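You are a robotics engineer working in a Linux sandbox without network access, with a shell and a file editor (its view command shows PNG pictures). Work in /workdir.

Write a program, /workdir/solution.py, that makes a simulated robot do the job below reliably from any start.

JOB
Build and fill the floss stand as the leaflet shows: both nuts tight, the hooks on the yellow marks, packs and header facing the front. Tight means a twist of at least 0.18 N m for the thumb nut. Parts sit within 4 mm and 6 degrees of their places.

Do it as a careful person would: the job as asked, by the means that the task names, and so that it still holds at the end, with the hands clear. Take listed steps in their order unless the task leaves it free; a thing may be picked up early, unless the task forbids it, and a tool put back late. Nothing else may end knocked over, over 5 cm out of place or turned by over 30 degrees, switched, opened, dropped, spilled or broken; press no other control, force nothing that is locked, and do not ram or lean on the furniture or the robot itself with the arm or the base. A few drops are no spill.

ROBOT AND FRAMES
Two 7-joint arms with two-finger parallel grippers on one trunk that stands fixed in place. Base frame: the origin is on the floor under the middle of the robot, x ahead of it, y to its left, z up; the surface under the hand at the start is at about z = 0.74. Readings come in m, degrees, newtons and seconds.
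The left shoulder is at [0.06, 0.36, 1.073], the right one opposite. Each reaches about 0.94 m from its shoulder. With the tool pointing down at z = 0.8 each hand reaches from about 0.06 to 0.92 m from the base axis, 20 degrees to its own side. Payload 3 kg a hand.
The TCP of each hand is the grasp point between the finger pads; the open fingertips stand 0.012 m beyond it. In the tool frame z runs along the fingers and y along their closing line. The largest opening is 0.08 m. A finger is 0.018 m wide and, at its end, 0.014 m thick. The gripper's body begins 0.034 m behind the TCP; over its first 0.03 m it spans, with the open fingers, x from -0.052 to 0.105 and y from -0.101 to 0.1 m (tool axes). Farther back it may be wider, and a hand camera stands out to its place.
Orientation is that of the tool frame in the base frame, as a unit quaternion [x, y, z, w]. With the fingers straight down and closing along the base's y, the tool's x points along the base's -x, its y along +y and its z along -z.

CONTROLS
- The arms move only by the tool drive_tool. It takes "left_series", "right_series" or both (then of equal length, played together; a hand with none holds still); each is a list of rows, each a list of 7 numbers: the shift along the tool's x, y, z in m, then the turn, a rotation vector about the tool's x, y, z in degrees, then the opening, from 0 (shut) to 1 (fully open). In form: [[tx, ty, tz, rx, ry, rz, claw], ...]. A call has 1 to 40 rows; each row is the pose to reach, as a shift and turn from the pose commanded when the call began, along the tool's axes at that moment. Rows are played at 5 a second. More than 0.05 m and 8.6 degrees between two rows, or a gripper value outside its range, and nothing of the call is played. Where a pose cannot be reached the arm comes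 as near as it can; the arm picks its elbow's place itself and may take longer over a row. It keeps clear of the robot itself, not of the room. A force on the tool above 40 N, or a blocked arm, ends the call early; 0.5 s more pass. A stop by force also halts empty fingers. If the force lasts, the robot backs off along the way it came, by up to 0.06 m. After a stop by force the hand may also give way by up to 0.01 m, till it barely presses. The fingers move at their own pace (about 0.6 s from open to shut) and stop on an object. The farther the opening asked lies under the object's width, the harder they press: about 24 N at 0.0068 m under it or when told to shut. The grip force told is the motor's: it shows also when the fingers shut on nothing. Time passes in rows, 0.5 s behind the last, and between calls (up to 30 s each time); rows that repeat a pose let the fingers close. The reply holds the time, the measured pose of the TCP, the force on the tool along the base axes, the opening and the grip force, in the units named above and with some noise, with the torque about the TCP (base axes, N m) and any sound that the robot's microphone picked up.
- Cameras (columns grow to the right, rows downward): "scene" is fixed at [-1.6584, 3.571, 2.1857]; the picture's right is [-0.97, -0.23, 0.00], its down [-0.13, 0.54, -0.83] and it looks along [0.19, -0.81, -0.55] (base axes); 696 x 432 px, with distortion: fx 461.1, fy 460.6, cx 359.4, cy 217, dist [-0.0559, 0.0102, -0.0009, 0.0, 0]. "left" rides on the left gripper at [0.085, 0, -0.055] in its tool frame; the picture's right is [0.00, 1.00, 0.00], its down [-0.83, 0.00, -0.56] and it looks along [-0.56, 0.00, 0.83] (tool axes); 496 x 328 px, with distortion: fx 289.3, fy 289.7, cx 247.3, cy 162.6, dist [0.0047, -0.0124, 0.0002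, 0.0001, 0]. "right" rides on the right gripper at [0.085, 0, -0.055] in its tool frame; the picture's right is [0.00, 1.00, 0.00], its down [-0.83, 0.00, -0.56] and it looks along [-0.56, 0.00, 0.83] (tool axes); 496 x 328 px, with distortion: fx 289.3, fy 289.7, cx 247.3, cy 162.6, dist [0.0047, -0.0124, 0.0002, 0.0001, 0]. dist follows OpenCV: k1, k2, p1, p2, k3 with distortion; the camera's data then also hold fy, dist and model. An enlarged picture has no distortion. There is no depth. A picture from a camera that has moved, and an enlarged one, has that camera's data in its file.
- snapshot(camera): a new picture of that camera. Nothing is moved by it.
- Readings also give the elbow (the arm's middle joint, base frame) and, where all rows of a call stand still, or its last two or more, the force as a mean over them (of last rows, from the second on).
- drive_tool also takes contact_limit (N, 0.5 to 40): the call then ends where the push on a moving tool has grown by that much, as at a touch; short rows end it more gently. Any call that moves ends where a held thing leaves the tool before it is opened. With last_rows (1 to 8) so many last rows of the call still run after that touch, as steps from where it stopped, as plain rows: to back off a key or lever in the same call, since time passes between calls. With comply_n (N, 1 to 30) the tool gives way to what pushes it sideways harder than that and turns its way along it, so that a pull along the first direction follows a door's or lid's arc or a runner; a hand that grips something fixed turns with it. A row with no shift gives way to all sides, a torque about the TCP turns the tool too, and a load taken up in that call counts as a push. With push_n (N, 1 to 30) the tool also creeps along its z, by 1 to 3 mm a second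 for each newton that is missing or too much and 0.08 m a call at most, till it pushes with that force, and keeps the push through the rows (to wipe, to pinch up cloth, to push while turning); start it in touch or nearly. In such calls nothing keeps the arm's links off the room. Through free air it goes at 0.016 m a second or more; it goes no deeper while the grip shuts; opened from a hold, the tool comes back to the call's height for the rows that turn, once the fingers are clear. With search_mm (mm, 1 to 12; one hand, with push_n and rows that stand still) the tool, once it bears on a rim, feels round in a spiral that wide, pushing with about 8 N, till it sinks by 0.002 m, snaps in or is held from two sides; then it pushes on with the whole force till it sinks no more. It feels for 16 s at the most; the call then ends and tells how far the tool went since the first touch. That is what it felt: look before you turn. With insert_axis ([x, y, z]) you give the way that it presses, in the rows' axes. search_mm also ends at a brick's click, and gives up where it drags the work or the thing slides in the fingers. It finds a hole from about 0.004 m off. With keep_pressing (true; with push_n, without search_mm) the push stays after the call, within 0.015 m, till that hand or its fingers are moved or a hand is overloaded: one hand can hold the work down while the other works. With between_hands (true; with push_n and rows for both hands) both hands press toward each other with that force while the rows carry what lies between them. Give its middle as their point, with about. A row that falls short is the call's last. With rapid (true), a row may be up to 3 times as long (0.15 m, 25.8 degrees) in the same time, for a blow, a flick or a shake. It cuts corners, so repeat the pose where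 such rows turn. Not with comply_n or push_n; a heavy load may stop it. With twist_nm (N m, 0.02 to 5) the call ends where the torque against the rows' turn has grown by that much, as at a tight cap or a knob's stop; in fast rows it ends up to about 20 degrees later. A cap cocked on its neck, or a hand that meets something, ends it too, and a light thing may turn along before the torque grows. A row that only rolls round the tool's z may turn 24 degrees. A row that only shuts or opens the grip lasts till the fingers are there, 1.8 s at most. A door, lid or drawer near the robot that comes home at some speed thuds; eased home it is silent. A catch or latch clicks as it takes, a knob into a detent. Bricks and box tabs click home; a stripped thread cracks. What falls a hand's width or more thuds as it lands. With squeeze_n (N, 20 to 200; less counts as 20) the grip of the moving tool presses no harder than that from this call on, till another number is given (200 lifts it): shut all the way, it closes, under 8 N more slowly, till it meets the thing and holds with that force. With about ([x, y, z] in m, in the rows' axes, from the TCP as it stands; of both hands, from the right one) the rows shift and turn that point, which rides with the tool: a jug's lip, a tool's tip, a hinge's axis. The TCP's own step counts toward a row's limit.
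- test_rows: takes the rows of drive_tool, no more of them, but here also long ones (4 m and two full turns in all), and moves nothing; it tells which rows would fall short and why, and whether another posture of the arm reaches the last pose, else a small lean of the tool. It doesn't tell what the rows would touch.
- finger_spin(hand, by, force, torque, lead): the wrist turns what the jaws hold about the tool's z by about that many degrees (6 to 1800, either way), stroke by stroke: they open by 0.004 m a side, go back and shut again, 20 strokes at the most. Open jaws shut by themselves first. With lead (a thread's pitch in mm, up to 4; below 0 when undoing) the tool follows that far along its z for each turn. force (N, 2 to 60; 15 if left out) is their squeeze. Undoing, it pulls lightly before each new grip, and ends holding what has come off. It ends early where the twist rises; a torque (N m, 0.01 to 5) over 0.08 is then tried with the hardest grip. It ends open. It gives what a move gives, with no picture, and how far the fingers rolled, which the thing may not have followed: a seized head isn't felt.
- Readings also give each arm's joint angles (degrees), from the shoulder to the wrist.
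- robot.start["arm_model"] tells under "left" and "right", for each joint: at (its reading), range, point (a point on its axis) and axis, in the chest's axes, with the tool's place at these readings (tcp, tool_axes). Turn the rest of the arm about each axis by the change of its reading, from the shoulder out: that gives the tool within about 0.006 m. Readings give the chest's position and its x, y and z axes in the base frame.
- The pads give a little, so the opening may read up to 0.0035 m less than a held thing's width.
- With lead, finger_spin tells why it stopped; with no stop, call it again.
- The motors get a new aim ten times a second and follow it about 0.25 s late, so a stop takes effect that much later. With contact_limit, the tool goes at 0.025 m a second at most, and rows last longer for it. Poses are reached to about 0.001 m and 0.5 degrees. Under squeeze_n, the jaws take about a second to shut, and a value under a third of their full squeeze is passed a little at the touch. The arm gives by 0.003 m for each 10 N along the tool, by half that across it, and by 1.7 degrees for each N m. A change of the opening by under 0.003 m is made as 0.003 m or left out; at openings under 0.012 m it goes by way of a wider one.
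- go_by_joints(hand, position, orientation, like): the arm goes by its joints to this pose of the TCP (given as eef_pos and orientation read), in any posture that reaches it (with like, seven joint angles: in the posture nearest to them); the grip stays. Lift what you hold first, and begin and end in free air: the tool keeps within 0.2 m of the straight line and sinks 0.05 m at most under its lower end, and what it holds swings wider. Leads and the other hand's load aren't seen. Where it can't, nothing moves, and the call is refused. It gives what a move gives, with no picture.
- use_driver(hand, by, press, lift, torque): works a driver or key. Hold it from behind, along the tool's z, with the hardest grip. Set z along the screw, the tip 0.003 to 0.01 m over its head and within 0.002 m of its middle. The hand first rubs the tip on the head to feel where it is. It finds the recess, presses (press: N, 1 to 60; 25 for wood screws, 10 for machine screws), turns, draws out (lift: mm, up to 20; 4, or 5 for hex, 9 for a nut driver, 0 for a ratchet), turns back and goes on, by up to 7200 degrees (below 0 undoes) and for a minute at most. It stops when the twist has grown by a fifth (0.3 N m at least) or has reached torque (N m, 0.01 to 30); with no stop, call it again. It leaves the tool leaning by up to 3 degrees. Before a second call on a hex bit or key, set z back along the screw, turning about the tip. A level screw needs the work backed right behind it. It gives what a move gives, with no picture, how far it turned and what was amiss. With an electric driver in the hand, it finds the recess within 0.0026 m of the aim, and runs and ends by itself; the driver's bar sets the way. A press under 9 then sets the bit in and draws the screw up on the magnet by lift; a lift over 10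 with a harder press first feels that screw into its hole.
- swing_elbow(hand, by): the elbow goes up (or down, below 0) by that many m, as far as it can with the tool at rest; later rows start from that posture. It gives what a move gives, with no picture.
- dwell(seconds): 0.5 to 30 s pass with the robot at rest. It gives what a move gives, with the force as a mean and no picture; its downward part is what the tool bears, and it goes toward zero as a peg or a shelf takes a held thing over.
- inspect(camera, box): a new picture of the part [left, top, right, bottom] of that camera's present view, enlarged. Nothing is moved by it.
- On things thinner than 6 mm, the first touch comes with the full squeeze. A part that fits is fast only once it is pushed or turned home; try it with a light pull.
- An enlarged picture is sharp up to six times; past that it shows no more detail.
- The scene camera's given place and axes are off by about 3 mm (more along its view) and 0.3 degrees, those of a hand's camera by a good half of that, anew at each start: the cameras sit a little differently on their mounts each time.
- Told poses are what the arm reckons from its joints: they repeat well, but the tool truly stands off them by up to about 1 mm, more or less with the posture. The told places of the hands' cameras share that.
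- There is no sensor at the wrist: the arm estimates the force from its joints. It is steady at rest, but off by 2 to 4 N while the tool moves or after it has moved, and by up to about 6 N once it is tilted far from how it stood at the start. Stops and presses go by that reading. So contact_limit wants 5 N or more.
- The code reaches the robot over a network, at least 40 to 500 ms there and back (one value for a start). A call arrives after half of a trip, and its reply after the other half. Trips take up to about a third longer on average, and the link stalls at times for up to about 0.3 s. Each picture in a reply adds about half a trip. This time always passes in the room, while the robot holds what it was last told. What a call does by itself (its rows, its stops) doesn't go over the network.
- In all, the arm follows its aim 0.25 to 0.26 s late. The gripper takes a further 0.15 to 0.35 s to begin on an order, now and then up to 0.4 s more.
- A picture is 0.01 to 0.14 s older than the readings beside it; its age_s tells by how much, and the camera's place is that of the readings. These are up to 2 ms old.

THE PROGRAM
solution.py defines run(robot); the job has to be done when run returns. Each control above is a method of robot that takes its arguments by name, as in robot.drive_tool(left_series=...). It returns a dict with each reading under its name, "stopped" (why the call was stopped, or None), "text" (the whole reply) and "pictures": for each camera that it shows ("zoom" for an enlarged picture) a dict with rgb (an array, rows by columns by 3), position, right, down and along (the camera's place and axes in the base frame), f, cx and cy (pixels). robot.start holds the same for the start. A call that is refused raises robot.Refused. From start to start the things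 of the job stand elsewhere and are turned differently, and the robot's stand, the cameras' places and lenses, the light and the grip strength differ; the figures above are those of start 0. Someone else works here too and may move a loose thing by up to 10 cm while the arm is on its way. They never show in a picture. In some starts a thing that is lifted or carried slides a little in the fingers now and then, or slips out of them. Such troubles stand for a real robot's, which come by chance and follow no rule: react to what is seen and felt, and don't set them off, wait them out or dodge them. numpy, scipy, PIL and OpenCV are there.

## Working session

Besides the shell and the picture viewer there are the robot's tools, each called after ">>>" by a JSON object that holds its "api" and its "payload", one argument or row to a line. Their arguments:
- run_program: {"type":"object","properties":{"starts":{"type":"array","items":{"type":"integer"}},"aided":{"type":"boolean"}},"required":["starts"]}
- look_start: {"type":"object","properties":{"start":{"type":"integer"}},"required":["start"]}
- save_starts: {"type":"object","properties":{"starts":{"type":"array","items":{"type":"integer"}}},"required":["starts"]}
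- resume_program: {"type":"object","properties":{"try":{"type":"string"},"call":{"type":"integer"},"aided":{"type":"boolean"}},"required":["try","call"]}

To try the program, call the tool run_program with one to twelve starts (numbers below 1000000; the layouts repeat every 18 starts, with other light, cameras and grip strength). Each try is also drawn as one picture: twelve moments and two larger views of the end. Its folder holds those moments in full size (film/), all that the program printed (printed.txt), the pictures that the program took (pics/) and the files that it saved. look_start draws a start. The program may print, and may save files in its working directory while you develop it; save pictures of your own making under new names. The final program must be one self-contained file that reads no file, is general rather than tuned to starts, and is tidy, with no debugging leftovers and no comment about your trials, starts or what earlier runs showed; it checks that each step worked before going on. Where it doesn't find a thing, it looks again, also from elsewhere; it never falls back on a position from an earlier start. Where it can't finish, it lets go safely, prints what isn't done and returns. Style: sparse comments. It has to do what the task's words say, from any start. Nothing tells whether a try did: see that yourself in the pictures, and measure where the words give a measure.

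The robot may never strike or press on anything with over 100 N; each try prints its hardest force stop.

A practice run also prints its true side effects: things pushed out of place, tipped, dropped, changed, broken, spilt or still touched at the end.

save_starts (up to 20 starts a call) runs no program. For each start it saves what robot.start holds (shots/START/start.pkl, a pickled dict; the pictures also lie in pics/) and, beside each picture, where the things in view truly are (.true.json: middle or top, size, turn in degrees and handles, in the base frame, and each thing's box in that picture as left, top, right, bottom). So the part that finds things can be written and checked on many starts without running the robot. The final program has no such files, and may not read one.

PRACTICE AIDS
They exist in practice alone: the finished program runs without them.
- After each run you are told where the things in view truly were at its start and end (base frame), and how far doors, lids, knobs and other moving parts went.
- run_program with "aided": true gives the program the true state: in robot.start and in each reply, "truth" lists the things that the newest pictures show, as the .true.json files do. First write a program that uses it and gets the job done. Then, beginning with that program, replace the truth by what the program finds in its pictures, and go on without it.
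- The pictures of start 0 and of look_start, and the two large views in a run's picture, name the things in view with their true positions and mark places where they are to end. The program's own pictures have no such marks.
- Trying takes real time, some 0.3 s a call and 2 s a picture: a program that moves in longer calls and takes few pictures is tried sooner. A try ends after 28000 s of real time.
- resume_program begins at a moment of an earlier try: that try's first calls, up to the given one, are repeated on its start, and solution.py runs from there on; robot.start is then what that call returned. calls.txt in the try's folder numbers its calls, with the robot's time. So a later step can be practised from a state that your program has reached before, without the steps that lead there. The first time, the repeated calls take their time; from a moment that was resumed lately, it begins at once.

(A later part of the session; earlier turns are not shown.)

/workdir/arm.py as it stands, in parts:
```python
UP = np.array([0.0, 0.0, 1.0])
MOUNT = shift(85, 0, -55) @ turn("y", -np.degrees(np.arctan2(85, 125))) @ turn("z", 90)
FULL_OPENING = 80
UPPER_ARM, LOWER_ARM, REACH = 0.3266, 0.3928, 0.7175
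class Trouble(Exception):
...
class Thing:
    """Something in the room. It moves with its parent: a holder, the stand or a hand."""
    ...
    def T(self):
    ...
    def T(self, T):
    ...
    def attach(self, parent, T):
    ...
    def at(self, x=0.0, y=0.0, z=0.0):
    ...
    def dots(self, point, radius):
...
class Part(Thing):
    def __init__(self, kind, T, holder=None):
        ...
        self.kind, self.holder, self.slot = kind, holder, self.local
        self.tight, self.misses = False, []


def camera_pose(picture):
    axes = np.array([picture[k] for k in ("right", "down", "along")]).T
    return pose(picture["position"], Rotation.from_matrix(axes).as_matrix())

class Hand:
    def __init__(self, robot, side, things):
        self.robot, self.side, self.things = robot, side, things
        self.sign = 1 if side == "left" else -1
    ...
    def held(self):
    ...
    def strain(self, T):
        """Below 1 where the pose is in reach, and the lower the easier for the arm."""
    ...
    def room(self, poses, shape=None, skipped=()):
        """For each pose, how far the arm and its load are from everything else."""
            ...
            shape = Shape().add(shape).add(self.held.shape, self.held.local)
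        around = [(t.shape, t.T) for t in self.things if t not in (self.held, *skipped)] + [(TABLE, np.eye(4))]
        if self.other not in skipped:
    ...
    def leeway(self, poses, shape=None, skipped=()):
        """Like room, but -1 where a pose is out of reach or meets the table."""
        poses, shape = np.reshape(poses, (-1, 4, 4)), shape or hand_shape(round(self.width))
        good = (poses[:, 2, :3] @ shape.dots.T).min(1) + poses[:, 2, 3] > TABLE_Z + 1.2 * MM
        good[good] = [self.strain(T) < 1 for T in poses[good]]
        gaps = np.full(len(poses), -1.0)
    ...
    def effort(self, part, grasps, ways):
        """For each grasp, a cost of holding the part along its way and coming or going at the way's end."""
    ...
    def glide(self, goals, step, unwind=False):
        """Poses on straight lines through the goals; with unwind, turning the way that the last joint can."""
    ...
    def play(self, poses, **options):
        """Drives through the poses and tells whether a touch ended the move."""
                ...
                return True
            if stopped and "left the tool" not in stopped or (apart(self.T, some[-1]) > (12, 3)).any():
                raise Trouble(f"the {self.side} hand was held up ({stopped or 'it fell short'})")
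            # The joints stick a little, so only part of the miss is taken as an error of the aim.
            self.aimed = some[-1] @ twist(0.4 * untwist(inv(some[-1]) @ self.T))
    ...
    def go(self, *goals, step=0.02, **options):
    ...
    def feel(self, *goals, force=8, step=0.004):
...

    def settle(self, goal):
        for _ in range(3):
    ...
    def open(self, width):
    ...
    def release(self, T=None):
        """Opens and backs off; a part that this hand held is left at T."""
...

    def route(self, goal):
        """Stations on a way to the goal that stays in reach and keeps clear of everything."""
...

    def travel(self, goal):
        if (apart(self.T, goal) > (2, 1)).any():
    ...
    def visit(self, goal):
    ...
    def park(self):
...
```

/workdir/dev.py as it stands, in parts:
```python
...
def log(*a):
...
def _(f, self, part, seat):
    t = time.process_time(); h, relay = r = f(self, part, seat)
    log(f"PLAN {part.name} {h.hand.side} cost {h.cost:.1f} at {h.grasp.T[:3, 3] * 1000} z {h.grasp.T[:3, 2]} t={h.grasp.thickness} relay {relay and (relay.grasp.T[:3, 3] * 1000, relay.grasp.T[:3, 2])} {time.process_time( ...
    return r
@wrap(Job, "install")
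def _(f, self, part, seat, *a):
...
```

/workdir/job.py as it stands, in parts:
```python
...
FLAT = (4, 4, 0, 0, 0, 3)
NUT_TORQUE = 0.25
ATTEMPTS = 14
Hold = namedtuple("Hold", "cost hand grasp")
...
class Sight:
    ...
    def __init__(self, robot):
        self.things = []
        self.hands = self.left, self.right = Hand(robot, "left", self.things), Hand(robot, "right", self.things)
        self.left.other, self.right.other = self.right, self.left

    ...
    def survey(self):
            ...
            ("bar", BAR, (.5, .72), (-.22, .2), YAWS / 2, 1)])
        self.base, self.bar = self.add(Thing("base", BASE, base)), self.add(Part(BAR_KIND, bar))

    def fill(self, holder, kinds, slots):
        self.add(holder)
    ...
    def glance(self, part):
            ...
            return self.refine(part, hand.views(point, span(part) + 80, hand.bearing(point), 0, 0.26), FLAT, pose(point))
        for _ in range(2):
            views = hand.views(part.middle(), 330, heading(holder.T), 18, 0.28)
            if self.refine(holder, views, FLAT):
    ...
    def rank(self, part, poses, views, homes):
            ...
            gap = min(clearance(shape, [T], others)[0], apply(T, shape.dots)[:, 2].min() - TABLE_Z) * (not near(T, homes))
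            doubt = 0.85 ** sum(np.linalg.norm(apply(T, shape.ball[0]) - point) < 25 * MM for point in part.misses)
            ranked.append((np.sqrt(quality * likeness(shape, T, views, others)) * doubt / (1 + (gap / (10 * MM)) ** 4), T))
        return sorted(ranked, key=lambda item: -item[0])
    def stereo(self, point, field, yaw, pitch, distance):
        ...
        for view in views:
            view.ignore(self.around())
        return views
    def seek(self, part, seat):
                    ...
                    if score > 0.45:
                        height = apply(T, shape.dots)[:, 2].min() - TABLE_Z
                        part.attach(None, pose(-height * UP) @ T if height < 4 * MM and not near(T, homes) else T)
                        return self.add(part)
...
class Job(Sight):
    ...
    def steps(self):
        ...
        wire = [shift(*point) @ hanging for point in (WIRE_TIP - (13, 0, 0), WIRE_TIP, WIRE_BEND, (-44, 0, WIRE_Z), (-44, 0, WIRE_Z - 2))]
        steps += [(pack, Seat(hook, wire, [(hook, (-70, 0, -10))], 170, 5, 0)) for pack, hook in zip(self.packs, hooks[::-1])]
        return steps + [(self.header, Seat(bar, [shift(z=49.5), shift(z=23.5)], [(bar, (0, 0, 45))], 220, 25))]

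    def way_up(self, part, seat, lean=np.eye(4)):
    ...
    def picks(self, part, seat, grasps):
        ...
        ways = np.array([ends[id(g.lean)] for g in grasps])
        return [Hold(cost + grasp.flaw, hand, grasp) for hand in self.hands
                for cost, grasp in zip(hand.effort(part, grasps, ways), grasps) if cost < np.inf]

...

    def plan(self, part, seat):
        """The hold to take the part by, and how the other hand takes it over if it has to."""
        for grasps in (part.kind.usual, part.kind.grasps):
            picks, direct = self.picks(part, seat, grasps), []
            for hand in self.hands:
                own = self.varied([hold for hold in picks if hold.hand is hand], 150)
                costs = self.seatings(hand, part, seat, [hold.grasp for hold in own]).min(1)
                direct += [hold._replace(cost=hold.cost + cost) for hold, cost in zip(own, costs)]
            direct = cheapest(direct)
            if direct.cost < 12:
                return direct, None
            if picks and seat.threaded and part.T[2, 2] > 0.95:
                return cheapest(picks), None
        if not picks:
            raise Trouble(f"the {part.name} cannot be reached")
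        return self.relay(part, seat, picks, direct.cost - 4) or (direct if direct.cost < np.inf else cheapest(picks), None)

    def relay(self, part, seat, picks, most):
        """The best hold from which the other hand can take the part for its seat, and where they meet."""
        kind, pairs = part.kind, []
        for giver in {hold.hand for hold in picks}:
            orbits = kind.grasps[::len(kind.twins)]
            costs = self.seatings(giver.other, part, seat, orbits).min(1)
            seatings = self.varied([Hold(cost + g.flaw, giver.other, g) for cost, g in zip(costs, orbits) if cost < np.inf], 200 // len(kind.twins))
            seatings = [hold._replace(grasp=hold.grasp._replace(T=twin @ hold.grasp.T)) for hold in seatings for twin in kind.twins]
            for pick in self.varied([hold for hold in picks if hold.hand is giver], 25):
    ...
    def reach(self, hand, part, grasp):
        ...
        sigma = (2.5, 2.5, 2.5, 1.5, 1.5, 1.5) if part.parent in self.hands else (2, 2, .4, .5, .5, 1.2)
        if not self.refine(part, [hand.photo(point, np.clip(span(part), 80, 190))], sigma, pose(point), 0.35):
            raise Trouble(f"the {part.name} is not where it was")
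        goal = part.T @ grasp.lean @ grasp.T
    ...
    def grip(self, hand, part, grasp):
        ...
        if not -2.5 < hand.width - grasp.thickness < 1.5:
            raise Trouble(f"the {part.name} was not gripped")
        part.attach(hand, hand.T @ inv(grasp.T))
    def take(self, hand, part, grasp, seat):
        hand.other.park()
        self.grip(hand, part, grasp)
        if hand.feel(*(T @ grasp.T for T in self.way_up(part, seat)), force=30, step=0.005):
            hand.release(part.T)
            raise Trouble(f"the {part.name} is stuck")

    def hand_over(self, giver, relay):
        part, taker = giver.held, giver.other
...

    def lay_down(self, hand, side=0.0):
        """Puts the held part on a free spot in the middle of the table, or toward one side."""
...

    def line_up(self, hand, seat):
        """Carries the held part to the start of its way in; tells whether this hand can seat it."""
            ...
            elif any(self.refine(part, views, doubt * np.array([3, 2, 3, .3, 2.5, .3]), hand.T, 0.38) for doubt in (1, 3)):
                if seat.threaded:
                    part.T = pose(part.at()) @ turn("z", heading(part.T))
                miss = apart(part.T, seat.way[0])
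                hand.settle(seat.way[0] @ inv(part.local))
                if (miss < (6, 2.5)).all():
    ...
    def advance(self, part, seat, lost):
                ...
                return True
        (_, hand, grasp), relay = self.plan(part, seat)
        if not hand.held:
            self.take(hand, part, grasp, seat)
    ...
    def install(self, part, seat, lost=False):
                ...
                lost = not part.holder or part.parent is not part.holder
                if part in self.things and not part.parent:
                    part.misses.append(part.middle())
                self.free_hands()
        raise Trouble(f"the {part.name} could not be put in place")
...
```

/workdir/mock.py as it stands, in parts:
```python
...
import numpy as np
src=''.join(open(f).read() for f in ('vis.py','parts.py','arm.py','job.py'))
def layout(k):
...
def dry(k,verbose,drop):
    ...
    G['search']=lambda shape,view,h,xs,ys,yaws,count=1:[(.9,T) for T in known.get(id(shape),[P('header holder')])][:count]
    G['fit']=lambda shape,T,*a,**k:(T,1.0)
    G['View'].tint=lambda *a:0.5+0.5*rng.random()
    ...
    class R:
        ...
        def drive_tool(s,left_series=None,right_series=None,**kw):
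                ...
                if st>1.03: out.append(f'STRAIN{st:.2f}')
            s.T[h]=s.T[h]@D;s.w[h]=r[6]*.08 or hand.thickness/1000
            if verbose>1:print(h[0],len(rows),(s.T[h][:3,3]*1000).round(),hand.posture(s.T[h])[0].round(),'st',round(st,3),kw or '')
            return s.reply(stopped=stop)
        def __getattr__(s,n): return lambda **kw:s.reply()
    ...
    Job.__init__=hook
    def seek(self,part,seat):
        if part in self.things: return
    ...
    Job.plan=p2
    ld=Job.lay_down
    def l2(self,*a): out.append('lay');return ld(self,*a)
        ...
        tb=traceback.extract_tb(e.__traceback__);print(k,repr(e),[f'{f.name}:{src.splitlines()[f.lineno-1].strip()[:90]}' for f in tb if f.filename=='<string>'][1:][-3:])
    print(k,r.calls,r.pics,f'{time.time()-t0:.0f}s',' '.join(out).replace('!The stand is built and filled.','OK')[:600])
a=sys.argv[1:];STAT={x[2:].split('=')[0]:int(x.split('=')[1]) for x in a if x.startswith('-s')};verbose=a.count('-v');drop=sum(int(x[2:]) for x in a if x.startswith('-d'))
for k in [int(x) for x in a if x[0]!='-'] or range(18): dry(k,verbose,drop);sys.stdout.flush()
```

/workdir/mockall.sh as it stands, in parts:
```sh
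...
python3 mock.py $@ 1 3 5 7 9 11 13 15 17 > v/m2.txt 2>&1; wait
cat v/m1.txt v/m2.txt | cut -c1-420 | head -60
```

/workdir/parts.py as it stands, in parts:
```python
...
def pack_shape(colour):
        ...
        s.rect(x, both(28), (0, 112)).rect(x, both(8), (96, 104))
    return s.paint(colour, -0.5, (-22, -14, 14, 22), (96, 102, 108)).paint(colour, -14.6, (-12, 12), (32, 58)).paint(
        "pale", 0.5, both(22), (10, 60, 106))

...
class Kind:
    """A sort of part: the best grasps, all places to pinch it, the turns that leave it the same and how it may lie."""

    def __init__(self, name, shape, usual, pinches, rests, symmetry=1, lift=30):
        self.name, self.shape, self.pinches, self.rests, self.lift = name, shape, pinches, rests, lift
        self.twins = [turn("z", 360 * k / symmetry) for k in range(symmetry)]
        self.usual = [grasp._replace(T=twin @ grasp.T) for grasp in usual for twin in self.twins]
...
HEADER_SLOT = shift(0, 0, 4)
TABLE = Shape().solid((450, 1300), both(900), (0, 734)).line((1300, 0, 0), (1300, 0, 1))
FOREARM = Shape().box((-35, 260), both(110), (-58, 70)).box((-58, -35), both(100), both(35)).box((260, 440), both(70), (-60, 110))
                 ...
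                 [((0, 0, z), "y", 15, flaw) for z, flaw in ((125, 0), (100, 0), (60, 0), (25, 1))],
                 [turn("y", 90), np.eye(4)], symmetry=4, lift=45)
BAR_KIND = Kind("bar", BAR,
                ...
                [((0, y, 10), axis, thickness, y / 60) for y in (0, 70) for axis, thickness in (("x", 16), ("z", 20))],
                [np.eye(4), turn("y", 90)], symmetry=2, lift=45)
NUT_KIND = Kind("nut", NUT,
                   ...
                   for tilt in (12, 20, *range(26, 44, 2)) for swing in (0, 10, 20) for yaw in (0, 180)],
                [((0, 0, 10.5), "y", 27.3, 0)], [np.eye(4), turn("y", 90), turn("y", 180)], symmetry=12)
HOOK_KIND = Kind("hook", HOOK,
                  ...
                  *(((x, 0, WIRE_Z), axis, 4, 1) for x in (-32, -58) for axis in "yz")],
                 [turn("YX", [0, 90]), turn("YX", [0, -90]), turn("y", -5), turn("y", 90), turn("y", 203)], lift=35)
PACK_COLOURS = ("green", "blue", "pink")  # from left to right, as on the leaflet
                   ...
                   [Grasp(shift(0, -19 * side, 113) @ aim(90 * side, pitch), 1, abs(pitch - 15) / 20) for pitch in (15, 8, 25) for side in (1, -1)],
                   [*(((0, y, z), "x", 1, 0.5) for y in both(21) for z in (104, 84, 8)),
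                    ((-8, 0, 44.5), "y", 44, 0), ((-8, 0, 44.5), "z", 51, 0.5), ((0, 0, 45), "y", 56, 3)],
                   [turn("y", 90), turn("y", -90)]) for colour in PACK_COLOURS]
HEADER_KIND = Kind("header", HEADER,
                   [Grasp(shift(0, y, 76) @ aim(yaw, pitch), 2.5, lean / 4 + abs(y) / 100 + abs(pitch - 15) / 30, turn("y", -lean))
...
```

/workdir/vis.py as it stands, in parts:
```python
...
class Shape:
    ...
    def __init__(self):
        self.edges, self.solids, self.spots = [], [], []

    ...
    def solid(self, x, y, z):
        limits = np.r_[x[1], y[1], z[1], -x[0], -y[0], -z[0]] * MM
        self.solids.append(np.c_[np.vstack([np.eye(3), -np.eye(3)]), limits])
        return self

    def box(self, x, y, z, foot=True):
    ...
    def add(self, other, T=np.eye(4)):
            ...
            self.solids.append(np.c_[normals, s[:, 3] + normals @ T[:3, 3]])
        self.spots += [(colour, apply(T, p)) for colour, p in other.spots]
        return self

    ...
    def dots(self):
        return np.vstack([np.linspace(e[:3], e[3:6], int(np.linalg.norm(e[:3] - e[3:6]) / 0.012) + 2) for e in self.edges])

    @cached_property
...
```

View /workdir/v/a.png

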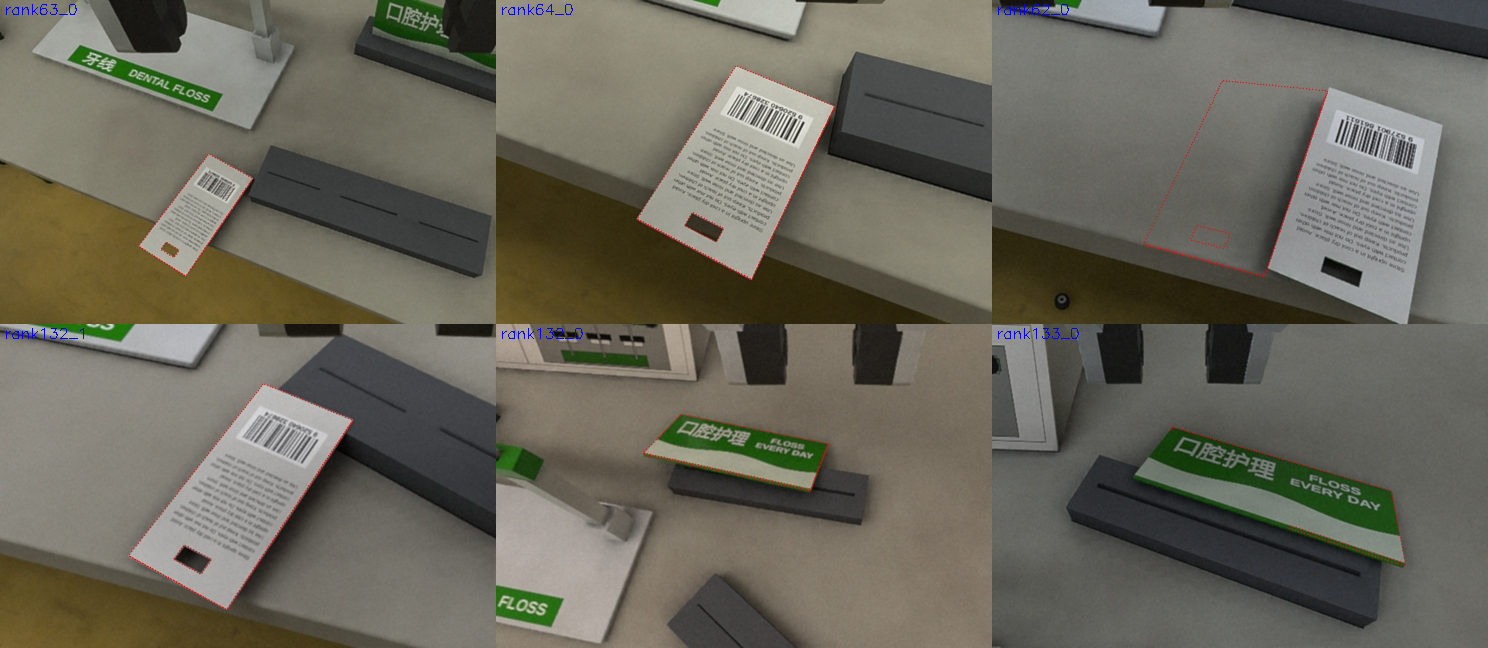

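```bash
cd /workdir && cp -r vis.py parts.py arm.py job.py v/ && python3 - <<'E'
from ed import *
sub('vis.py',[('self.edges, self.solids, self.spots = [], [], []','self.edges, self.solids, self.corners, self.spots = [], [], [], []'),
('''np.vstack([np.eye(3), -np.eye(3)]), limits])
''','''np.vstack([np.eye(3), -np.eye(3)]), limits])
        self.corners += [np.array(p) * MM for p in product(x, y, z)]
'''),
('''        self.spots += [(colour, apply(T, p)) for colour, p in other.spots]
''','''        self.corners += [apply(T, p) for p in other.corners]
        self.spots += [(colour, apply(T, p)) for colour, p in other.spots]
'''),
('''        return np.vstack([np.linspace(e[:3], e[3:6], int(np.linalg.norm(e[:3] - e[3:6]) / 0.012) + 2) for e in self.edges])
''','''        lines = [np.linspace(e[:3], e[3:6], int(np.linalg.norm(e[:3] - e[3:6]) / 0.012) + 2) for e in self.edges]
        return np.unique(np.vstack(lines + self.corners).round(5), axis=0)
''')])
sub('parts.py',[('''    return s.paint(colour, -0.5, (-22, -14, 14, 22), (96, 102, 108)).paint(colour, -14.6, (-12, 12), (32, 58)).paint(
        "pale", 0.5, both(22), (10, 60, 106))''','''    s.paint(colour, -0.5, (-22, -14, 14, 22), (96, 102, 108)).paint(colour, -14.6, (-12, 12), (32, 58))
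    return s.paint("pale", 0.5, both(24), (10, 60, 106)).paint("dark", 0.5, np.linspace(-14, 14, 15), 20)'''),
('''    """A sort of part: the best grasps, all places to pinch it, the turns that leave it the same and how it may lie."""

    def __init__(self, name, shape, usual, pinches, rests, symmetry=1, lift=30):
        self.name, self.shape, self.pinches, self.rests, self.lift = name, shape, pinches, rests, lift
''','''    """A sort of part: the best grasps, all places to pinch it, how it may lie and the turns that leave it the same.

    To slide it, the fingertips are put on one of its humps (a point and a radius); the first is at its centre of mass."""

    def __init__(self, name, shape, usual, pinches, rests, humps, symmetry=1, lift=30):
        self.name, self.shape, self.pinches, self.rests, self.humps, self.lift = name, shape, pinches, rests, humps, lift
        self.card = max(thickness for _, _, thickness, _ in pinches) < 3
'''),
('''TABLE = Shape().solid((450, 1300), both(900), (0, 734)).line((1300, 0, 0), (1300, 0, 1))''','''TABLE = Shape().solid((0, 750), both(695), (-740, -6)).line((0, -695, 0), (0, 695, 0))'''),
('[turn("y", 90), np.eye(4)], symmetry=4','[turn("y", 90), np.eye(4)], [((0, 0, z), 7.5) for z in (72, 30, 120)], symmetry=4'),
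('[np.eye(4), turn("y", 90)], symmetry=2','[np.eye(4), turn("y", 90)], [((0, y, 10), 10) for y in (0, -90, 90)], symmetry=2'),
('turn("y", 180)], symmetry=12','turn("y", 180)], [((0, 0, 8), 8)], symmetry=12'),
('turn("y", 203)], lift=35','turn("y", 203)], [((0, 0, -4), 12)], lift=35'),
('''                   [*(((0, y, z), "x", 1, 0.5) for y in both(21) for z in (104, 84, 8)),
                    ((-8, 0, 44.5), "y", 44, 0), ((-8, 0, 44.5), "z", 51, 0.5), ((0, 0, 45), "y", 56, 3)],
                   [turn("y", 90), turn("y", -90)])''','''                   [((0, y, z), "x", 1, 0.5) for y in both(21) for z in (104, 84, 8)],
                   [turn("y", 90), turn("y", -90)], [((-7, 0, 45), 7.5)])'''),
('''                   [turn("y", 90), turn("y", -90)])
''','''                   [turn("y", 90), turn("y", -90)], [((0, y, 40), 1.3) for y in (0, -45, 45)])
''')])
sub('arm.py',[('''    def __init__(self, robot, side, things):
        self.robot, self.side, self.things = robot, side, things''','''    def __init__(self, robot, side, table, things):
        self.robot, self.side, self.table, self.things = robot, side, table, things'''),
('''for t in self.things if t not in (self.held, *skipped)] + [(TABLE, np.eye(4))]''','''for t in (self.table, *self.things) if t not in (self.held, *skipped)]'''),
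('''        good = (poses[:, 2, :3] @ shape.dots.T).min(1) + poses[:, 2, 3] > TABLE_Z + 1.2 * MM
''','''        x, z = ((inv(self.table.T) @ poses)[:, ::2] @ np.c_[shape.dots, np.ones(len(shape.dots))].T).swapaxes(0, 1)
        good = ((x < -1.2 * MM) | (z > 1.2 * MM)).all(1)
''')])
between('arm.py','    def route(self','    def travel','''    def toll(self, way):
        """The length of a way. It counts for more where the load would fall far, or near the table's edge."""
        stations = np.array([self.T, *way])
        cost = sum(apart(A, B).sum() for A, B in zip(stations, way)) * MM
        if self.held:
            middle, radius = self.held.shape.ball
            points = (inv(self.table.T) @ stations @ self.held.local @ pose(middle))[:, :3, 3]
            x, _, z = np.linspace(points[:-1], points[1:], 8).T
            cost += np.linalg.norm(np.diff(points, axis=0), axis=1) @ (15 * z + 8 * np.exp(-x.clip(0) / 0.06)).mean(1)
        return cost

    def route(self, goal):
        """Stations on a way to the goal that stays in reach and keeps clear of everything."""
        ends = np.array([self.T, goal])
        end_gaps = self.room(ends)
        most_strain = max(1.025, self.strain(self.T) + 0.01)
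        ways = []
        for back, rise, pull in product((0, 0.07), (0, 0.03, 0.06, 0.1, 0.15, 0.2, 0.26, 0.33), (0, 0.06, 0.15)):
            level = ends[:, 2, 3].min() + rise
            a, b = ends @ pose((0, 0, -back))
            vias = [pose(np.r_[pull * unit(self.shoulder - T[:3, 3])[:2], max(level - T[2, 3], 0)]) @ T for T in (a, b)]
            ways += [[a, *middle, b, goal] for middle in (vias, vias[:1], vias[1:])]
        for spread in np.linspace(0.02, 0.08, 200 if self.held else 30):
            offsets = self.random.normal((-0.3, 0, 0), 1, (2, 3)) * spread
            offsets[0, 2] = abs(offsets[0, 2])
            ways.append([*(pose(offset) @ T for offset, T in zip(offsets, ends)), goal])
        best, least = None, np.inf
        for toll, way in sorted(zip(map(self.toll, ways), ways), key=lambda item: item[0]):
            if toll > least - 0.05:
                break
            poses = np.array(self.glide(way, 0.015, unwind=True))
            # Near its ends the way cannot be roomier than they are.
            near = (end_gaps - 0.002 + 0.2 * np.linalg.norm(poses[:, None, :3, 3] - ends[:, :3, 3], axis=2)).min(1)
            gap, cost = 1.0, toll
            for k in range(min(4, len(poses))):
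                if cost < least:
                    gaps = self.room(poses[k::4])
                    gap = gaps[gaps < near[k::4]].min(initial=gap) if max(map(self.strain, poses[k::4])) < most_strain else 0
                    cost = toll + 4 * np.exp(-gap / 0.005) if gap > 0.004 else np.inf
            if cost < least:
                best, least = way, cost
        if best is None:
            raise Trouble(f"the {self.side} hand has no free way")
        return best

''')
sub('arm.py',[('middle, radius = self.held.shape.ball\n            points = (inv(self.table.T) @ stations @ self.held.local @ pose(middle))','points = (inv(self.table.T) @ stations @ self.held.local @ pose(self.held.shape.ball[0]))')])
sub('job.py',[('''        self.things = []
        self.hands = self.left, self.right = Hand(robot, "left", self.things), Hand(robot, "right", self.things)
''','''        self.table, self.things = Thing("table", TABLE, pose((0.52, 0, TABLE_Z))), []
        self.hands = self.left, self.right = [Hand(robot, side, self.table, self.things) for side in ("left", "right")]
'''),
('''self.add(Part(BAR_KIND, bar))
''','''self.add(Part(BAR_KIND, bar))
        self.refine(self.table, [right.photo()], (12, 0, 0, 0, 0, 1))
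'''),
('view.ignore(self.around())','view.ignore([*self.around(), (TABLE, self.table.T)])'),
('''        steps += [(pack, Seat(hook, wire, [(hook, (-70, 0, -10))], 170, 5, 0)) for pack, hook in zip(self.packs, hooks[::-1])]
''','''        steps += [(pack, Seat(hook, wire, [(hook, (-70, 0, -10))], 170, 5, 0))
                  for pack, hook in sorted(zip(self.packs, hooks[::-1]), key=lambda pair: abs(pair[0].at()[1]))]
'''),
('''                if part in self.things and not part.parent:
                    part.misses.append(part.middle())
''',''),
('''            raise Trouble(f"the {part.name} is not where it was")''','''            part.misses.append(part.middle())
            raise Trouble(f"the {part.name} is not where it was")'''),
('''            raise Trouble(f"the {part.name} was not gripped")''','''            part.misses.append(part.middle())
            raise Trouble(f"the {part.name} was not gripped")''')])
sub('mock.py',[('''    G['fit']=lambda shape,T,*a,**k:(T,1.0)''','''    G['fit']=lambda shape,T,*a,**k:(pose((.53,0,.74)) if shape is G['TABLE'] else T,1.0)'''),
('''    ld=Job.lay_down''','''    rt=H.route
    def r2(self,goal):
        t=time.time();w=rt(self,goal)
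        if self.held and verbose:
            P=np.array(self.glide(w,.015,unwind=True));M=(P@self.held.local@pose(self.held.shape.ball[0]))[:,:3,3];g=self.room(P)
            print('   route',self.held.name,f'len {np.linalg.norm(np.diff(M,axis=0),axis=1).sum():.2f} z mean {M[:,2].mean():.3f} max {M[:,2].max():.3f} end {M[-1,2]:.3f} x min {M[:,0].min():.3f} start {M[0,0]:.3f} gap {g[len(g)//4:-len(g)//4].min()*1000:.0f} {time.time()-t:.1f}s')
        return w
    H.route=r2
    ld=Job.lay_down''')])
E
python3 mock.py -v 2 0 | grep -E "route|^[0-9]"
```

```text
   route post len 0.38 z mean 0.888 max 0.894 end 0.886 x min 0.765 start 0.897 gap 28 0.4s
   route post len 0.19 z mean 0.891 max 0.894 end 0.886 x min 0.753 start 0.852 gap 20 0.3s
   route bar len 0.22 z mean 0.887 max 0.954 end 0.948 x min 0.617 start 0.617 gap 28 0.4s
   route nut len 0.34 z mean 0.865 max 0.945 end 0.937 x min 0.765 start 0.848 gap 20 0.6s
   route nut len 0.64 z mean 0.815 max 0.863 end 0.763 x min 0.600 start 0.902 gap 22 3.7s
   route nut len 0.27 z mean 0.879 max 0.947 end 0.937 x min 0.603 start 0.603 gap 17 1.3s
   route hook len 0.39 z mean 0.898 max 0.943 end 0.943 x min 0.635 start 0.635 gap 9 2.3s
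   route hook len 0.36 z mean 0.892 max 0.943 end 0.943 x min 0.664 start 0.664 gap 11 1.6s
   route hook len 0.39 z mean 0.896 max 0.952 end 0.943 x min 0.660 start 0.681 gap 26 1.4s
   route green pack len 0.30 z mean 0.845 max 0.852 end 0.852 x min 0.607 start 0.607 gap 19 0.4s
   route blue pack len 0.31 z mean 0.856 max 0.870 end 0.852 x min 0.602 start 0.604 gap 18 0.5s
   route pink pack len 0.31 z mean 0.848 max 0.854 end 0.852 x min 0.617 start 0.617 gap 30 0.2s
   route header len 0.45 z mean 0.901 max 0.978 end 0.978 x min 0.765 start 0.830 gap 25 1.1s
2 222 76 29s po:l5 po:l1 ba:r2 nu:l5 nu:l4 lay nu:r3 ho:l7 ho:l5 ho:l4 pa:l6 pa:r7 pa:r7 he:r2 OK
   route post len 0.25 z mean 0.888 max 0.894 end 0.886 x min 0.765 start 0.858 gap 24 0.3s
   route post len 0.12 z mean 0.892 max 0.906 end 0.886 x min 0.765 start 0.847 gap 20 0.3s
   route bar len 0.27 z mean 0.894 max 0.966 end 0.948 x min 0.572 start 0.572 gap 37 0.6s
   route nut len 0.25 z mean 0.894 max 0.948 end 0.937 x min 0.756 start 0.756 gap 22 1.5s
   route nut len 0.56 z mean 0.795 max 0.823 end 0.763 x min 0.600 start 0.818 gap 9 3.7s
   route nut len 0.30 z mean 0.890 max 0.960 end 0.937 x min 0.585 start 0.595 gap 19 1.6s
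   route hook len 0.41 z mean 0.898 max 0.951 end 0.943 x min 0.585 start 0.585 gap 17 2.0s
   route hook len 0.37 z mean 0.891 max 0.943 end 0.943 x min 0.608 start 0.611 gap 12 1.9s
   route hook len 0.36 z mean 0.913 max 0.985 end 0.943 x min 0.641 start 0.641 gap 23 1.2s
   route pink pack len 0.19 z mean 0.840 max 0.852 end 0.852 x min 0.640 start 0.688 gap 19 0.3s
   route green pack len 0.43 z mean 0.861 max 0.870 end 0.852 x min 0.633 start 0.647 gap 22 1.1s
   route blue pack len 0.40 z mean 0.847 max 0.852 end 0.852 x min 0.601 start 0.604 gap 29 0.8s
   route header len 0.35 z mean 0.912 max 0.978 end 0.978 x min 0.765 start 0.833 gap 25 0.8s
0 222 76 31s po:l4 po:l1 ba:l4 nu:l2 nu:l1 lay nu:r3 ho:r5 ho:l5 ho:l4 pa:r7 pa:r7 pa:r7 he:r3 OK
```

```bash
cd /workdir && python3 - <<'E'
from ed import *
sub('arm.py',[('4 * np.exp(-gap / 0.005)','5 * np.exp(-gap / 0.0055)'),
('''        self.tight, self.misses = False, []
''','''        self.tight, self.misses = False, []

    def missed(self, T):
        """How often the fingers have failed to get it at about this pose."""
        return sum(np.linalg.norm(apply(T, self.shape.ball[0]) - point) < 25 * MM for point in self.misses)
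'''),
('''            if stopped and "left the tool" not in stopped or (apart(self.T, some[-1]) > (12, 3)).any():
                raise Trouble(f"the {self.side} hand was held up ({stopped or 'it fell short'})")
''','''            short = "push_n" not in options and (apart(self.T, some[-1]) > (12, 3)).any()
            if stopped and "left the tool" not in stopped or short:
                raise Trouble(f"the {self.side} hand was held up ({stopped or 'it fell short'})")
'''),
('''    def settle(self, goal):''','''    def drag(self, tool, shifts):
        """Puts the fingertips on a thing at the tool's pose and draws it through the shifts."""
        self.open(DRAG_OPENING)
        self.visit(raised(tool, 8) @ shift(z=-35))
        if not self.feel(raised(tool, 8), raised(tool, -9), force=5, step=0.003):
            raise Trouble(f"the {self.side} hand's fingertips felt nothing")
        self.play([pose(offset) @ self.T for offset in [(0, 0, 0), *shifts]], push_n=7, insert_axis=(-self.T[2, :3]).tolist())
        self.aimed = self.T
        self.go(raised(self.T, 8), raised(self.T, 8) @ shift(z=-35), step=0.008)

    def settle(self, goal):'''),
('FULL_OPENING = 80','FULL_OPENING, DRAG_OPENING = 80, 8')])
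sub('job.py',[('''            doubt = 0.85 ** sum(np.linalg.norm(apply(T, shape.ball[0]) - point) < 25 * MM for point in part.misses)
''',''),(' * doubt / (1 + (gap',' / (1 + (gap'),
('''                for _ in range(2):
                    if not ranked or''','''                ranked = sorted(((score * 0.8 ** part.missed(T), T) for score, T in ranked), key=lambda item: -item[0])
                for _ in range(2):
                    if not ranked or'''),
('''                        height = apply(T, shape.dots)[:, 2].min() - TABLE_Z
''','''                        if seat.threaded:
                            T = T @ turn("z", np.degrees(np.arctan2(T[2, 1], T[2, 0])))
                        height = apply(T, shape.dots)[:, 2].min() - TABLE_Z
'''),
('''            part.misses.append(part.middle())
            raise Trouble(f"the {part.name} is not where it was")''','''            raise Trouble(f"the {part.name} is not where it was")'''),
('''            part.misses.append(part.middle())
            raise Trouble(f"the {part.name} was not gripped")''','''            raise Trouble(f"the {part.name} was not gripped")'''),
('''        if not self.refine(part, [hand.photo(point, np.clip(span(part), 80, 190))], sigma, pose(point), 0.35):
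''','''        edge_on = part.kind.card and abs(part.T[2, 0]) > 0.9
        if not edge_on and not self.refine(part, [hand.photo(point, np.clip(span(part), 80, 190))], sigma, pose(point), 0.35):
'''),
('''        hand.other.park()
        self.grip(hand, part, grasp)
''','''        hand.other.park()
        part.misses.append(part.middle())
        self.grip(hand, part, grasp)
'''),
('''            raise Trouble(f"the {part.name} is stuck")
''','''            raise Trouble(f"the {part.name} is stuck")
        part.misses.clear()
'''),
('''        return [Hold(cost + grasp.flaw, hand, grasp) for hand in self.hands
''','''        whim = 2 * part.missed(part.T)
        return [Hold(cost + grasp.flaw + whim * self.random.random(), hand, grasp) for hand in self.hands
'''),
('''        (_, hand, grasp), relay = self.plan(part, seat)
''','''        (cost, hand, grasp), relay = self.plan(part, seat)
        if not part.parent and cost > AWKWARD - 3 * part.missed(part.T) and self.slide(part):
            return False
        if not hand:
            raise Trouble(f"the {part.name} cannot be reached")
'''),
('ATTEMPTS = 14','ATTEMPTS = 16\nAWKWARD = 10.5  # the cost of a hold from which on a part is slid to a better place first')])
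between('job.py','    def plan(self','    def relay(self','''    def plan(self, part, seat):
        """The hold to take the part by, and how the other hand takes it over if it has to."""
        for grasps in (part.kind.usual, part.kind.grasps):
            picks = self.picks(part, seat, grasps)
            cost, direct = self.best_pick(picks, 150, lambda hand, some: self.seatings(hand, part, seat, some).min(1))
            if cost < 12:
                return direct, None
            if picks and seat.threaded and part.T[2, 2] > 0.95:
                return cheapest(picks), None
        relay = self.relay(part, seat, picks, cost - 4)
        if relay or direct.hand:
            return relay or (direct, None)
        poses = self.places(part, part.kind.rests[0], 35 * MM, MIDDLE)[:12]
        _, turning = self.best_pick(picks, 60, lambda hand, some: [self.layings(hand, part, g, poses).min(initial=50) for g in some])
        return turning, None

    def best_pick(self, picks, count, sequel):
        """The pick that costs least together with its sequel, and that cost."""
        options = [(np.inf, cheapest([]))]
        for hand in {hold.hand for hold in picks}:
            own = self.varied([hold for hold in picks if hold.hand is hand], count)
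            options += [(hold.cost + cost, hold) for hold, cost in zip(own, sequel(hand, [hold.grasp for hold in own]))]
        return min(options, key=lambda option: option[0])

''')
between('job.py','    def lay_down(self','    def line_up','''    def places(self, part, rest, margin, middle):
        """Free poses of the part on the table, the nearest to the middle first."""
        points = sorted((np.array([x, y, TABLE_Z]) for x in np.arange(0.58, 0.86, 0.02) for y in np.arange(-0.44, 0.45, 0.02)),
                        key=lambda point: np.linalg.norm(point - middle))
        turns = [turn("z", yaw) @ rest @ twin for twin in part.kind.twins[:4] for yaw in range(0, 360, 30)]
        poses = np.array([part.shape.laid(R, point) for point in points[:150:3] for R in turns])
        return poses[clearance(part.shape, poses, self.around(part)) > margin]

    def layings(self, hand, part, grasp, poses):
        """For each of the poses, the cost of putting the part down there."""
        return hand.effort(part, [grasp] * len(poses), np.stack([shift(z=15) @ poses, poses], 1)) if len(poses) else np.zeros(0)

    def lay_down(self, hand, side=0.0):
        """Puts the held part on a free spot in the middle of the table, or toward one side."""
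        part, middle = hand.held, MIDDLE + (0, 0.06 * side, 0)
        for rest, margin in product([*part.kind.rests, np.eye(4)], (35 * MM, 10 * MM)):
            poses = self.places(part, rest, margin, middle)[:300]
            costs = self.layings(hand, part, Grasp(inv(part.local), hand.thickness), poses)
            costs += 20 * np.linalg.norm(poses[:, :3, 3] - middle, axis=1)
            if costs.min(initial=np.inf) < 12:
                goal = poses[costs.argmin()]
                hand.other.park()
                hand.travel(raised(goal, 15) @ inv(part.local))
                hand.feel(raised(goal, -1.5) @ inv(part.local), force=6)
                return hand.release(goal)
        raise Trouble(f"there is no room to put the {part.name} down")

    def rays(self, part):
        """Straight ways to slide a fallen part along, and how much nearer each station is to a good place.

        For a card that is over the table's edge, where its faces can be gripped; for other parts, the open table."""
        centre, edge = part.at(*part.kind.humps[0][0]), self.table.at()[0]
        front = centre[0] - apply(part.T, part.shape.dots)[:, 0].min()
        nearest = edge + (max(14 * MM, front - 30 * MM) if part.kind.card else front + 20 * MM)

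        def gaps(shifts):
            poses = np.array([*map(pose, shifts.reshape(-1, 3))]) @ raised(part.T, 4)
            return clearance(part.shape, poses, self.around(part)).reshape(shifts.shape[:-1])

        x, y = np.meshgrid(nearest + np.arange(45) * 0.01, np.arange(-60, 61) * 0.01, indexing="ij")
        room = gaps(np.dstack([x - centre[0], y - centre[1], 0 * x]))
        toll = np.float32(1 + 30 * (room < 2 * MM) + 3 * np.exp(-room.clip(0) / 0.01))
        good = (x == nearest) & (room > 0.015) if part.kind.card else (x < 0.68) & (room > 0.04)
        distance = np.where(good & (np.abs(y) < 0.58), 0, 1e4).astype(np.float32)
        for _ in range(200):
            distance = np.minimum(distance, cv2.erode(distance, cv2.getStructuringElement(cv2.MORPH_CROSS, (3, 3))) + toll)
        angles = np.radians(np.arange(0, 360, 15))
        shifts = np.c_[np.cos(angles), np.sin(angles), 0 * angles][:, None] * np.arange(22)[:, None] * 0.015
        shifts[:, 1:, :2] = np.clip(centre[:2] + shifts[:, 1:, :2], (nearest, -0.6), (nearest + 0.44, 0.6)) - centre[:2]
        room = gaps(shifts)
        nodes = np.rint((centre + shifts - (nearest, -0.6, 0)) / 0.01).astype(int)
        left = distance[nodes[..., 0].clip(0, 44), nodes[..., 1].clip(0, 120)]
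        return shifts, (left[0, 0] - left) * np.cumprod(room > min(room[0, 0], 3 * MM) - 1.5 * MM, axis=1)

    def slide(self, part):
        """Draws a fallen part toward a better place with the fingertips; tells whether there was a way."""
        shifts, gains = self.rays(part)
        tops = [part.at(*point) + UP * radius * MM for point, radius in part.kind.humps]
        tools = np.array([pose(top) @ aim(yaw, pitch) @ shift(-7 * np.sign(pitch), 0, -12)
                          for top in tops for pitch in (0, 20, -20, -35, -50) for yaw in range(0, 360, 30)])
        flaws = 5 * (1 + tools[:, 2, 2]) + 40 * np.linalg.norm(tools[:, :3, 3] - tops[0], axis=1)
        fingers, options = hand_shape(DRAG_OPENING), []
        for hand in self.hands:
            starts = np.minimum(*(hand.leeway(poses, fingers, (part, hand.other)) for poses in (tools, shift(z=8) @ tools @ shift(z=-35))))
            usable = [k for k in np.argsort(flaws + 4 * self.random.random(len(tools))) if starts[k] > MM and tools[k, 2, 3] < TABLE_Z + 0.055]
            for k, ray in product(usable[:20], np.argsort(-gains.max(1))[:5]):
                count = gains[ray].argmax() + 1
                gaps = np.minimum.accumulate(hand.leeway([pose(s) @ tools[k] for s in shifts[ray, :count]], fingers, (part, hand.other)))
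                options += [(gains[ray, n] - flaws[k] - 4 * np.exp(-gaps[n] / (4 * MM)), hand, tools[k], shifts[ray, 1:n + 1])
                            for n in range(count) if gaps[n] > MM and gains[ray, n] > 0]
        if options:
            _, hand, tool, way = max(options, key=lambda option: option[0])
            hand.other.park()
            part.misses.append(part.middle())
            hand.drag(tool, way)
            part.T = pose(way[-1]) @ part.T
            self.things.remove(part)
        return bool(options)

''')
sub('job.py',[('NUT_TORQUE = 0.25','MIDDLE = np.array([0.6, 0, TABLE_Z])\nNUT_TORQUE = 0.25')])
sub('dev.py',[('''@wrap(Job, "install")''','''@wrap(Hand, "drag")
def _(f, self, tool, shifts):
    log(f"DRAG {self.side} tilt {np.degrees(np.arccos(-tool[2, 2])):.0f} by {shifts[-1][0] * 1000:.0f} {shifts[-1][1] * 1000:.0f}"); return f(self, tool, shifts)
@wrap(Job, "install")'''),
('''    log(f"PLAN {part.name} {h.hand''','''    log(f"PLAN {part.name} none" if not h.hand else f"PLAN {part.name} {h.hand''')])
between('mock.py',"    def seek(self,part,seat):","    rt=H.route",'''    def fallen(self,part,c,name):
        i=rng.integers(len(part.kind.rests)) if name!='post' else 0
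        if name=='pack' and rng.random()<.8: i=1
        for n in range(500):
            R=turn('z',rng.random()*360 if name not in('bar','header','pack') else rng.normal()*25)@part.kind.rests[i]
            p=np.r_[c[:2]+rng.normal(size=2)*(.015+n*.0002)+(R[:2,2]*.06 if name in('post','pack','header') else 0),.7401+.008*rng.integers(2)]
            T=part.shape.laid(R,p);gap=G['clearance'](part.shape,[T],self.around(part))[0]
            if p[0]>.545 and gap>0 and (p[2]<.745 or gap<.001): break
        return T,i
    def seek(self,part,seat):
        if part in self.things: return
        if id(part) in slid:
            slid.remove(id(part));T=part.shape.laid(part.T,np.r_[part.middle()[:2],.7401])
            if G['clearance'](part.shape,[T],self.around())[0]>0: part.T=T
            return self.add(part)
        T,i=fallen(self,part,part.middle(),part.name.split()[-1])
        part.attach(None,T);self.add(part);out.append(f'<r{i} {part.middle()[0]*1000:.0f},{part.middle()[1]*1000:.0f}>')
    Job.seek=seek
    plan=Job.plan;sl=Job.slide;slid=set()
    def s2(self,part):
        t=time.time();a=part.middle();r=sl(self,part);d=(part.middle()-a)*1000
        if r: slid.add(id(part))
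        out.append(f'slide({d[0]:.0f},{d[1]:.0f}{",%.0fs"%(time.time()-t) if time.time()-t>8 else ""})' if r else 'NOSLIDE');return r
    Job.slide=s2
    def p2(self,part,seat):
        t=time.time();h,relay=plan(self,part,seat);t=time.time()-t
        out.append(f"{part.name.split()[-1][:2]}:"+(f"{h.hand.side[0]}{h.cost:.0f}{'R' if relay else ''}" if h.hand else '-')+(f'({t:.0f}s)' if t>12 else ''))
        if verbose and h.hand: print('plan',part.name,h.hand.side,round(h.cost,1),'flaw',round(h.grasp.flaw,2),(h.grasp.T[:3,3]*1000).round(),'z',h.grasp.T[:3,2].round(2),'y',h.grasp.T[:3,1].round(2),bool(relay),round(t,1))
        return h,relay
    Job.plan=p2
    inst=Job.install
    def i2(self,part,seat):
        out.append('|')
        if ONLY and part.name.split()[-1] not in ONLY: return part.attach(seat.frame,seat.goal)
        try: inst(self,part,seat)
        except G['Trouble']:
            out.append('GIVEUP')
            for h in self.hands:
                if h.held: h.held.attach(None,h.held.T)
                r.T[h.side]=h.T=h.aimed=pose((.68,.46*h.sign,1.1))@G['aim']()
            if part not in self.things: self.add(part)
            part.attach(seat.frame,seat.goal)
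    Job.install=i2;G['ATTEMPTS']=7
''')
sub('mock.py',[("STAT={x[2:].split('=')[0]:int(x.split('=')[1]) for x in a if x.startswith('-s')}","ONLY=[x[2:] for x in a if x.startswith('-o')]"),
("s.w[h]=r[6]*.08 or hand.thickness/1000\n","s.w[h]=r[6]*.08 or hand.thickness/1000\n            if kw.get('contact_limit')==5 and abs(r[6]-.1)<.01: s.T[h]=shift(z=9)@s.T[h];stop='as much as was asked'\n"),
("' '.join(out).replace('!The stand is built and filled.','OK')[:600]","__import__('re').sub(r'(\\| )+','| ',' '.join(out)).replace('!The stand is built and filled.','OK')[:900]")])
E
sed -i 's/cut -c1-420/cut -c1-${W:-600}/' mockall.sh
(OMP_NUM_THREADS=1 timeout 550 python3 mock.py -d1 -opack -oheader 0 2 4 > v/m1.txt 2>&1 & OMP_NUM_THREADS=1 timeout 550 python3 mock.py -d1 -onut -ohook -opost 1 3 5 > v/m2.txt 2>&1; wait; cat v/m1.txt v/m2.txt)
```

```text
0 97 26 42s | pa:r1 <r1 609,-210> pa:- slide(-43,-12) pa:r3 !right hand has no free way pa:r0 !right hand has no free way pa:r0 !right hand has no free way pa:r0 !right hand has no free way pa:r0 !right hand has no free way GIVEUP | pa:r1 <r1 571,-193> pa:l3 | pa:r1 <r1 599,-180> pa:- slide(-39,-22) pa:l2 | he:r2 <r0 891,-51> he:- NOSLIDE !header cannot be reached he:- NOSLIDE !header cannot be reached he:- NOSLIDE !header cannot be reached he:- NOSLIDE !header cannot be reached he:- NOSLIDE !header cannot be reached he:- NOSLIDE !header cannot be reached GIVEUP OK
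2 107 29 21s | pa:l0 <r1 582,-120> pa:- slide(-23,87) pa:r2 | pa:r1 <r1 596,-35> pa:- slide(-31,116) pa:r2 | pa:r1 <r1 562,-45> pa:l3 | he:r2 <r1 720,-14> he:- NOSLIDE !header cannot be reached he:- NOSLIDE !header cannot be reached he:- NOSLIDE !header cannot be reached he:- NOSLIDE !header cannot be reached he:- NOSLIDE !header cannot be reached he:- NOSLIDE !header cannot be reached GIVEUP OK
4 101 26 36s | pa:r0 <r1 575,-54> pa:l9 | pa:r1 <r1 636,-279> pa:- slide(-78,-45) pa:l2 | pa:r0 <r1 624,-200> pa:- slide(-62,-38) pa:r3 !right hand has no free way pa:r5 !right hand has no free way pa:r4 !right hand has no free way pa:l5 NOSLIDE !left hand has no free way pa:l0 !left hand has no free way GIVEUP | he:r2 <r0 828,-65> he:- NOSLIDE !header cannot be reached he:- NOSLIDE !header cannot be reached he:- NOSLIDE !header cannot be reached he:- NOSLIDE !header cannot be reached he:- NOSLIDE !header cannot be reached he:- NOSLIDE !header cannot be reached GIVEUP OK
1 240 58 93s | po:l3 <r0 872,69> po:l8R | po:l0 <r0 862,169> po:l5R !right hand has no free way po:r0 !right hand has no free way po:r0 !right hand has no free way po:r0 !right hand has no free way po:r0 !right hand has no free way po:r0 !right hand has no free way GIVEUP | nu:l1 <r0 761,168> nu:l3 lay nu:l1 | nu:l8 lay <r2 856,341> nu:l7R | ho:l3 <r4 670,13> ho:l3R | ho:l3 <r2 613,339> ho:l5 | ho:l3 <r1 784,231> ho:l4R | OK
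3 236 56 123s | po:l3 <r0 730,-97> po:r6R !left hand has no free way po:l0 !left hand has no free way po:l0 !left hand has no free way po:l0 !left hand has no free way po:l0 !left hand has no free way po:l0 !left hand has no free way GIVEUP | po:l1 <r0 855,134> po:l9R !right hand has no free way po:r0 !right hand has no free way po:r0 !right hand has no free way po:r0 !right hand has no free way po:r0 !right hand has no free way po:r0 !right hand has no free way GIVEUP | nu:l3 <r2 780,395> nu:l3 lay nu:r4R | nu:l3 lay <r2 633,134> nu:l4R | ho:l3 <r4 693,-79> ho:l4R | ho:l2 <r1 689,133> ho:l6R | ho:l3 <r0 642,198> ho:l10 | OK
5 242 57 89s | po:l3 <r0 804,34> po:l6R | po:l1 <r0 951,325> po:- slide(0,180) po:l6R STRAIN1.05 | nu:l1 <r0 779,235> nu:- NOSLIDE !nut cannot be reached nu:- NOSLIDE !nut cannot be reached nu:- NOSLIDE !nut cannot be reached nu:- NOSLIDE !nut cannot be reached nu:- NOSLIDE !nut cannot be reached nu:- NOSLIDE !nut cannot be reached GIVEUP | nu:l1 lay <r0 804,434> nu:l1 lay nu:r1 | ho:l2 <r1 677,209> ho:l4R | !right hand has no free way ho:l2 <r0 667,298> ho:l7R | ho:l2 <r0 686,68> ho:l6R | OK
```

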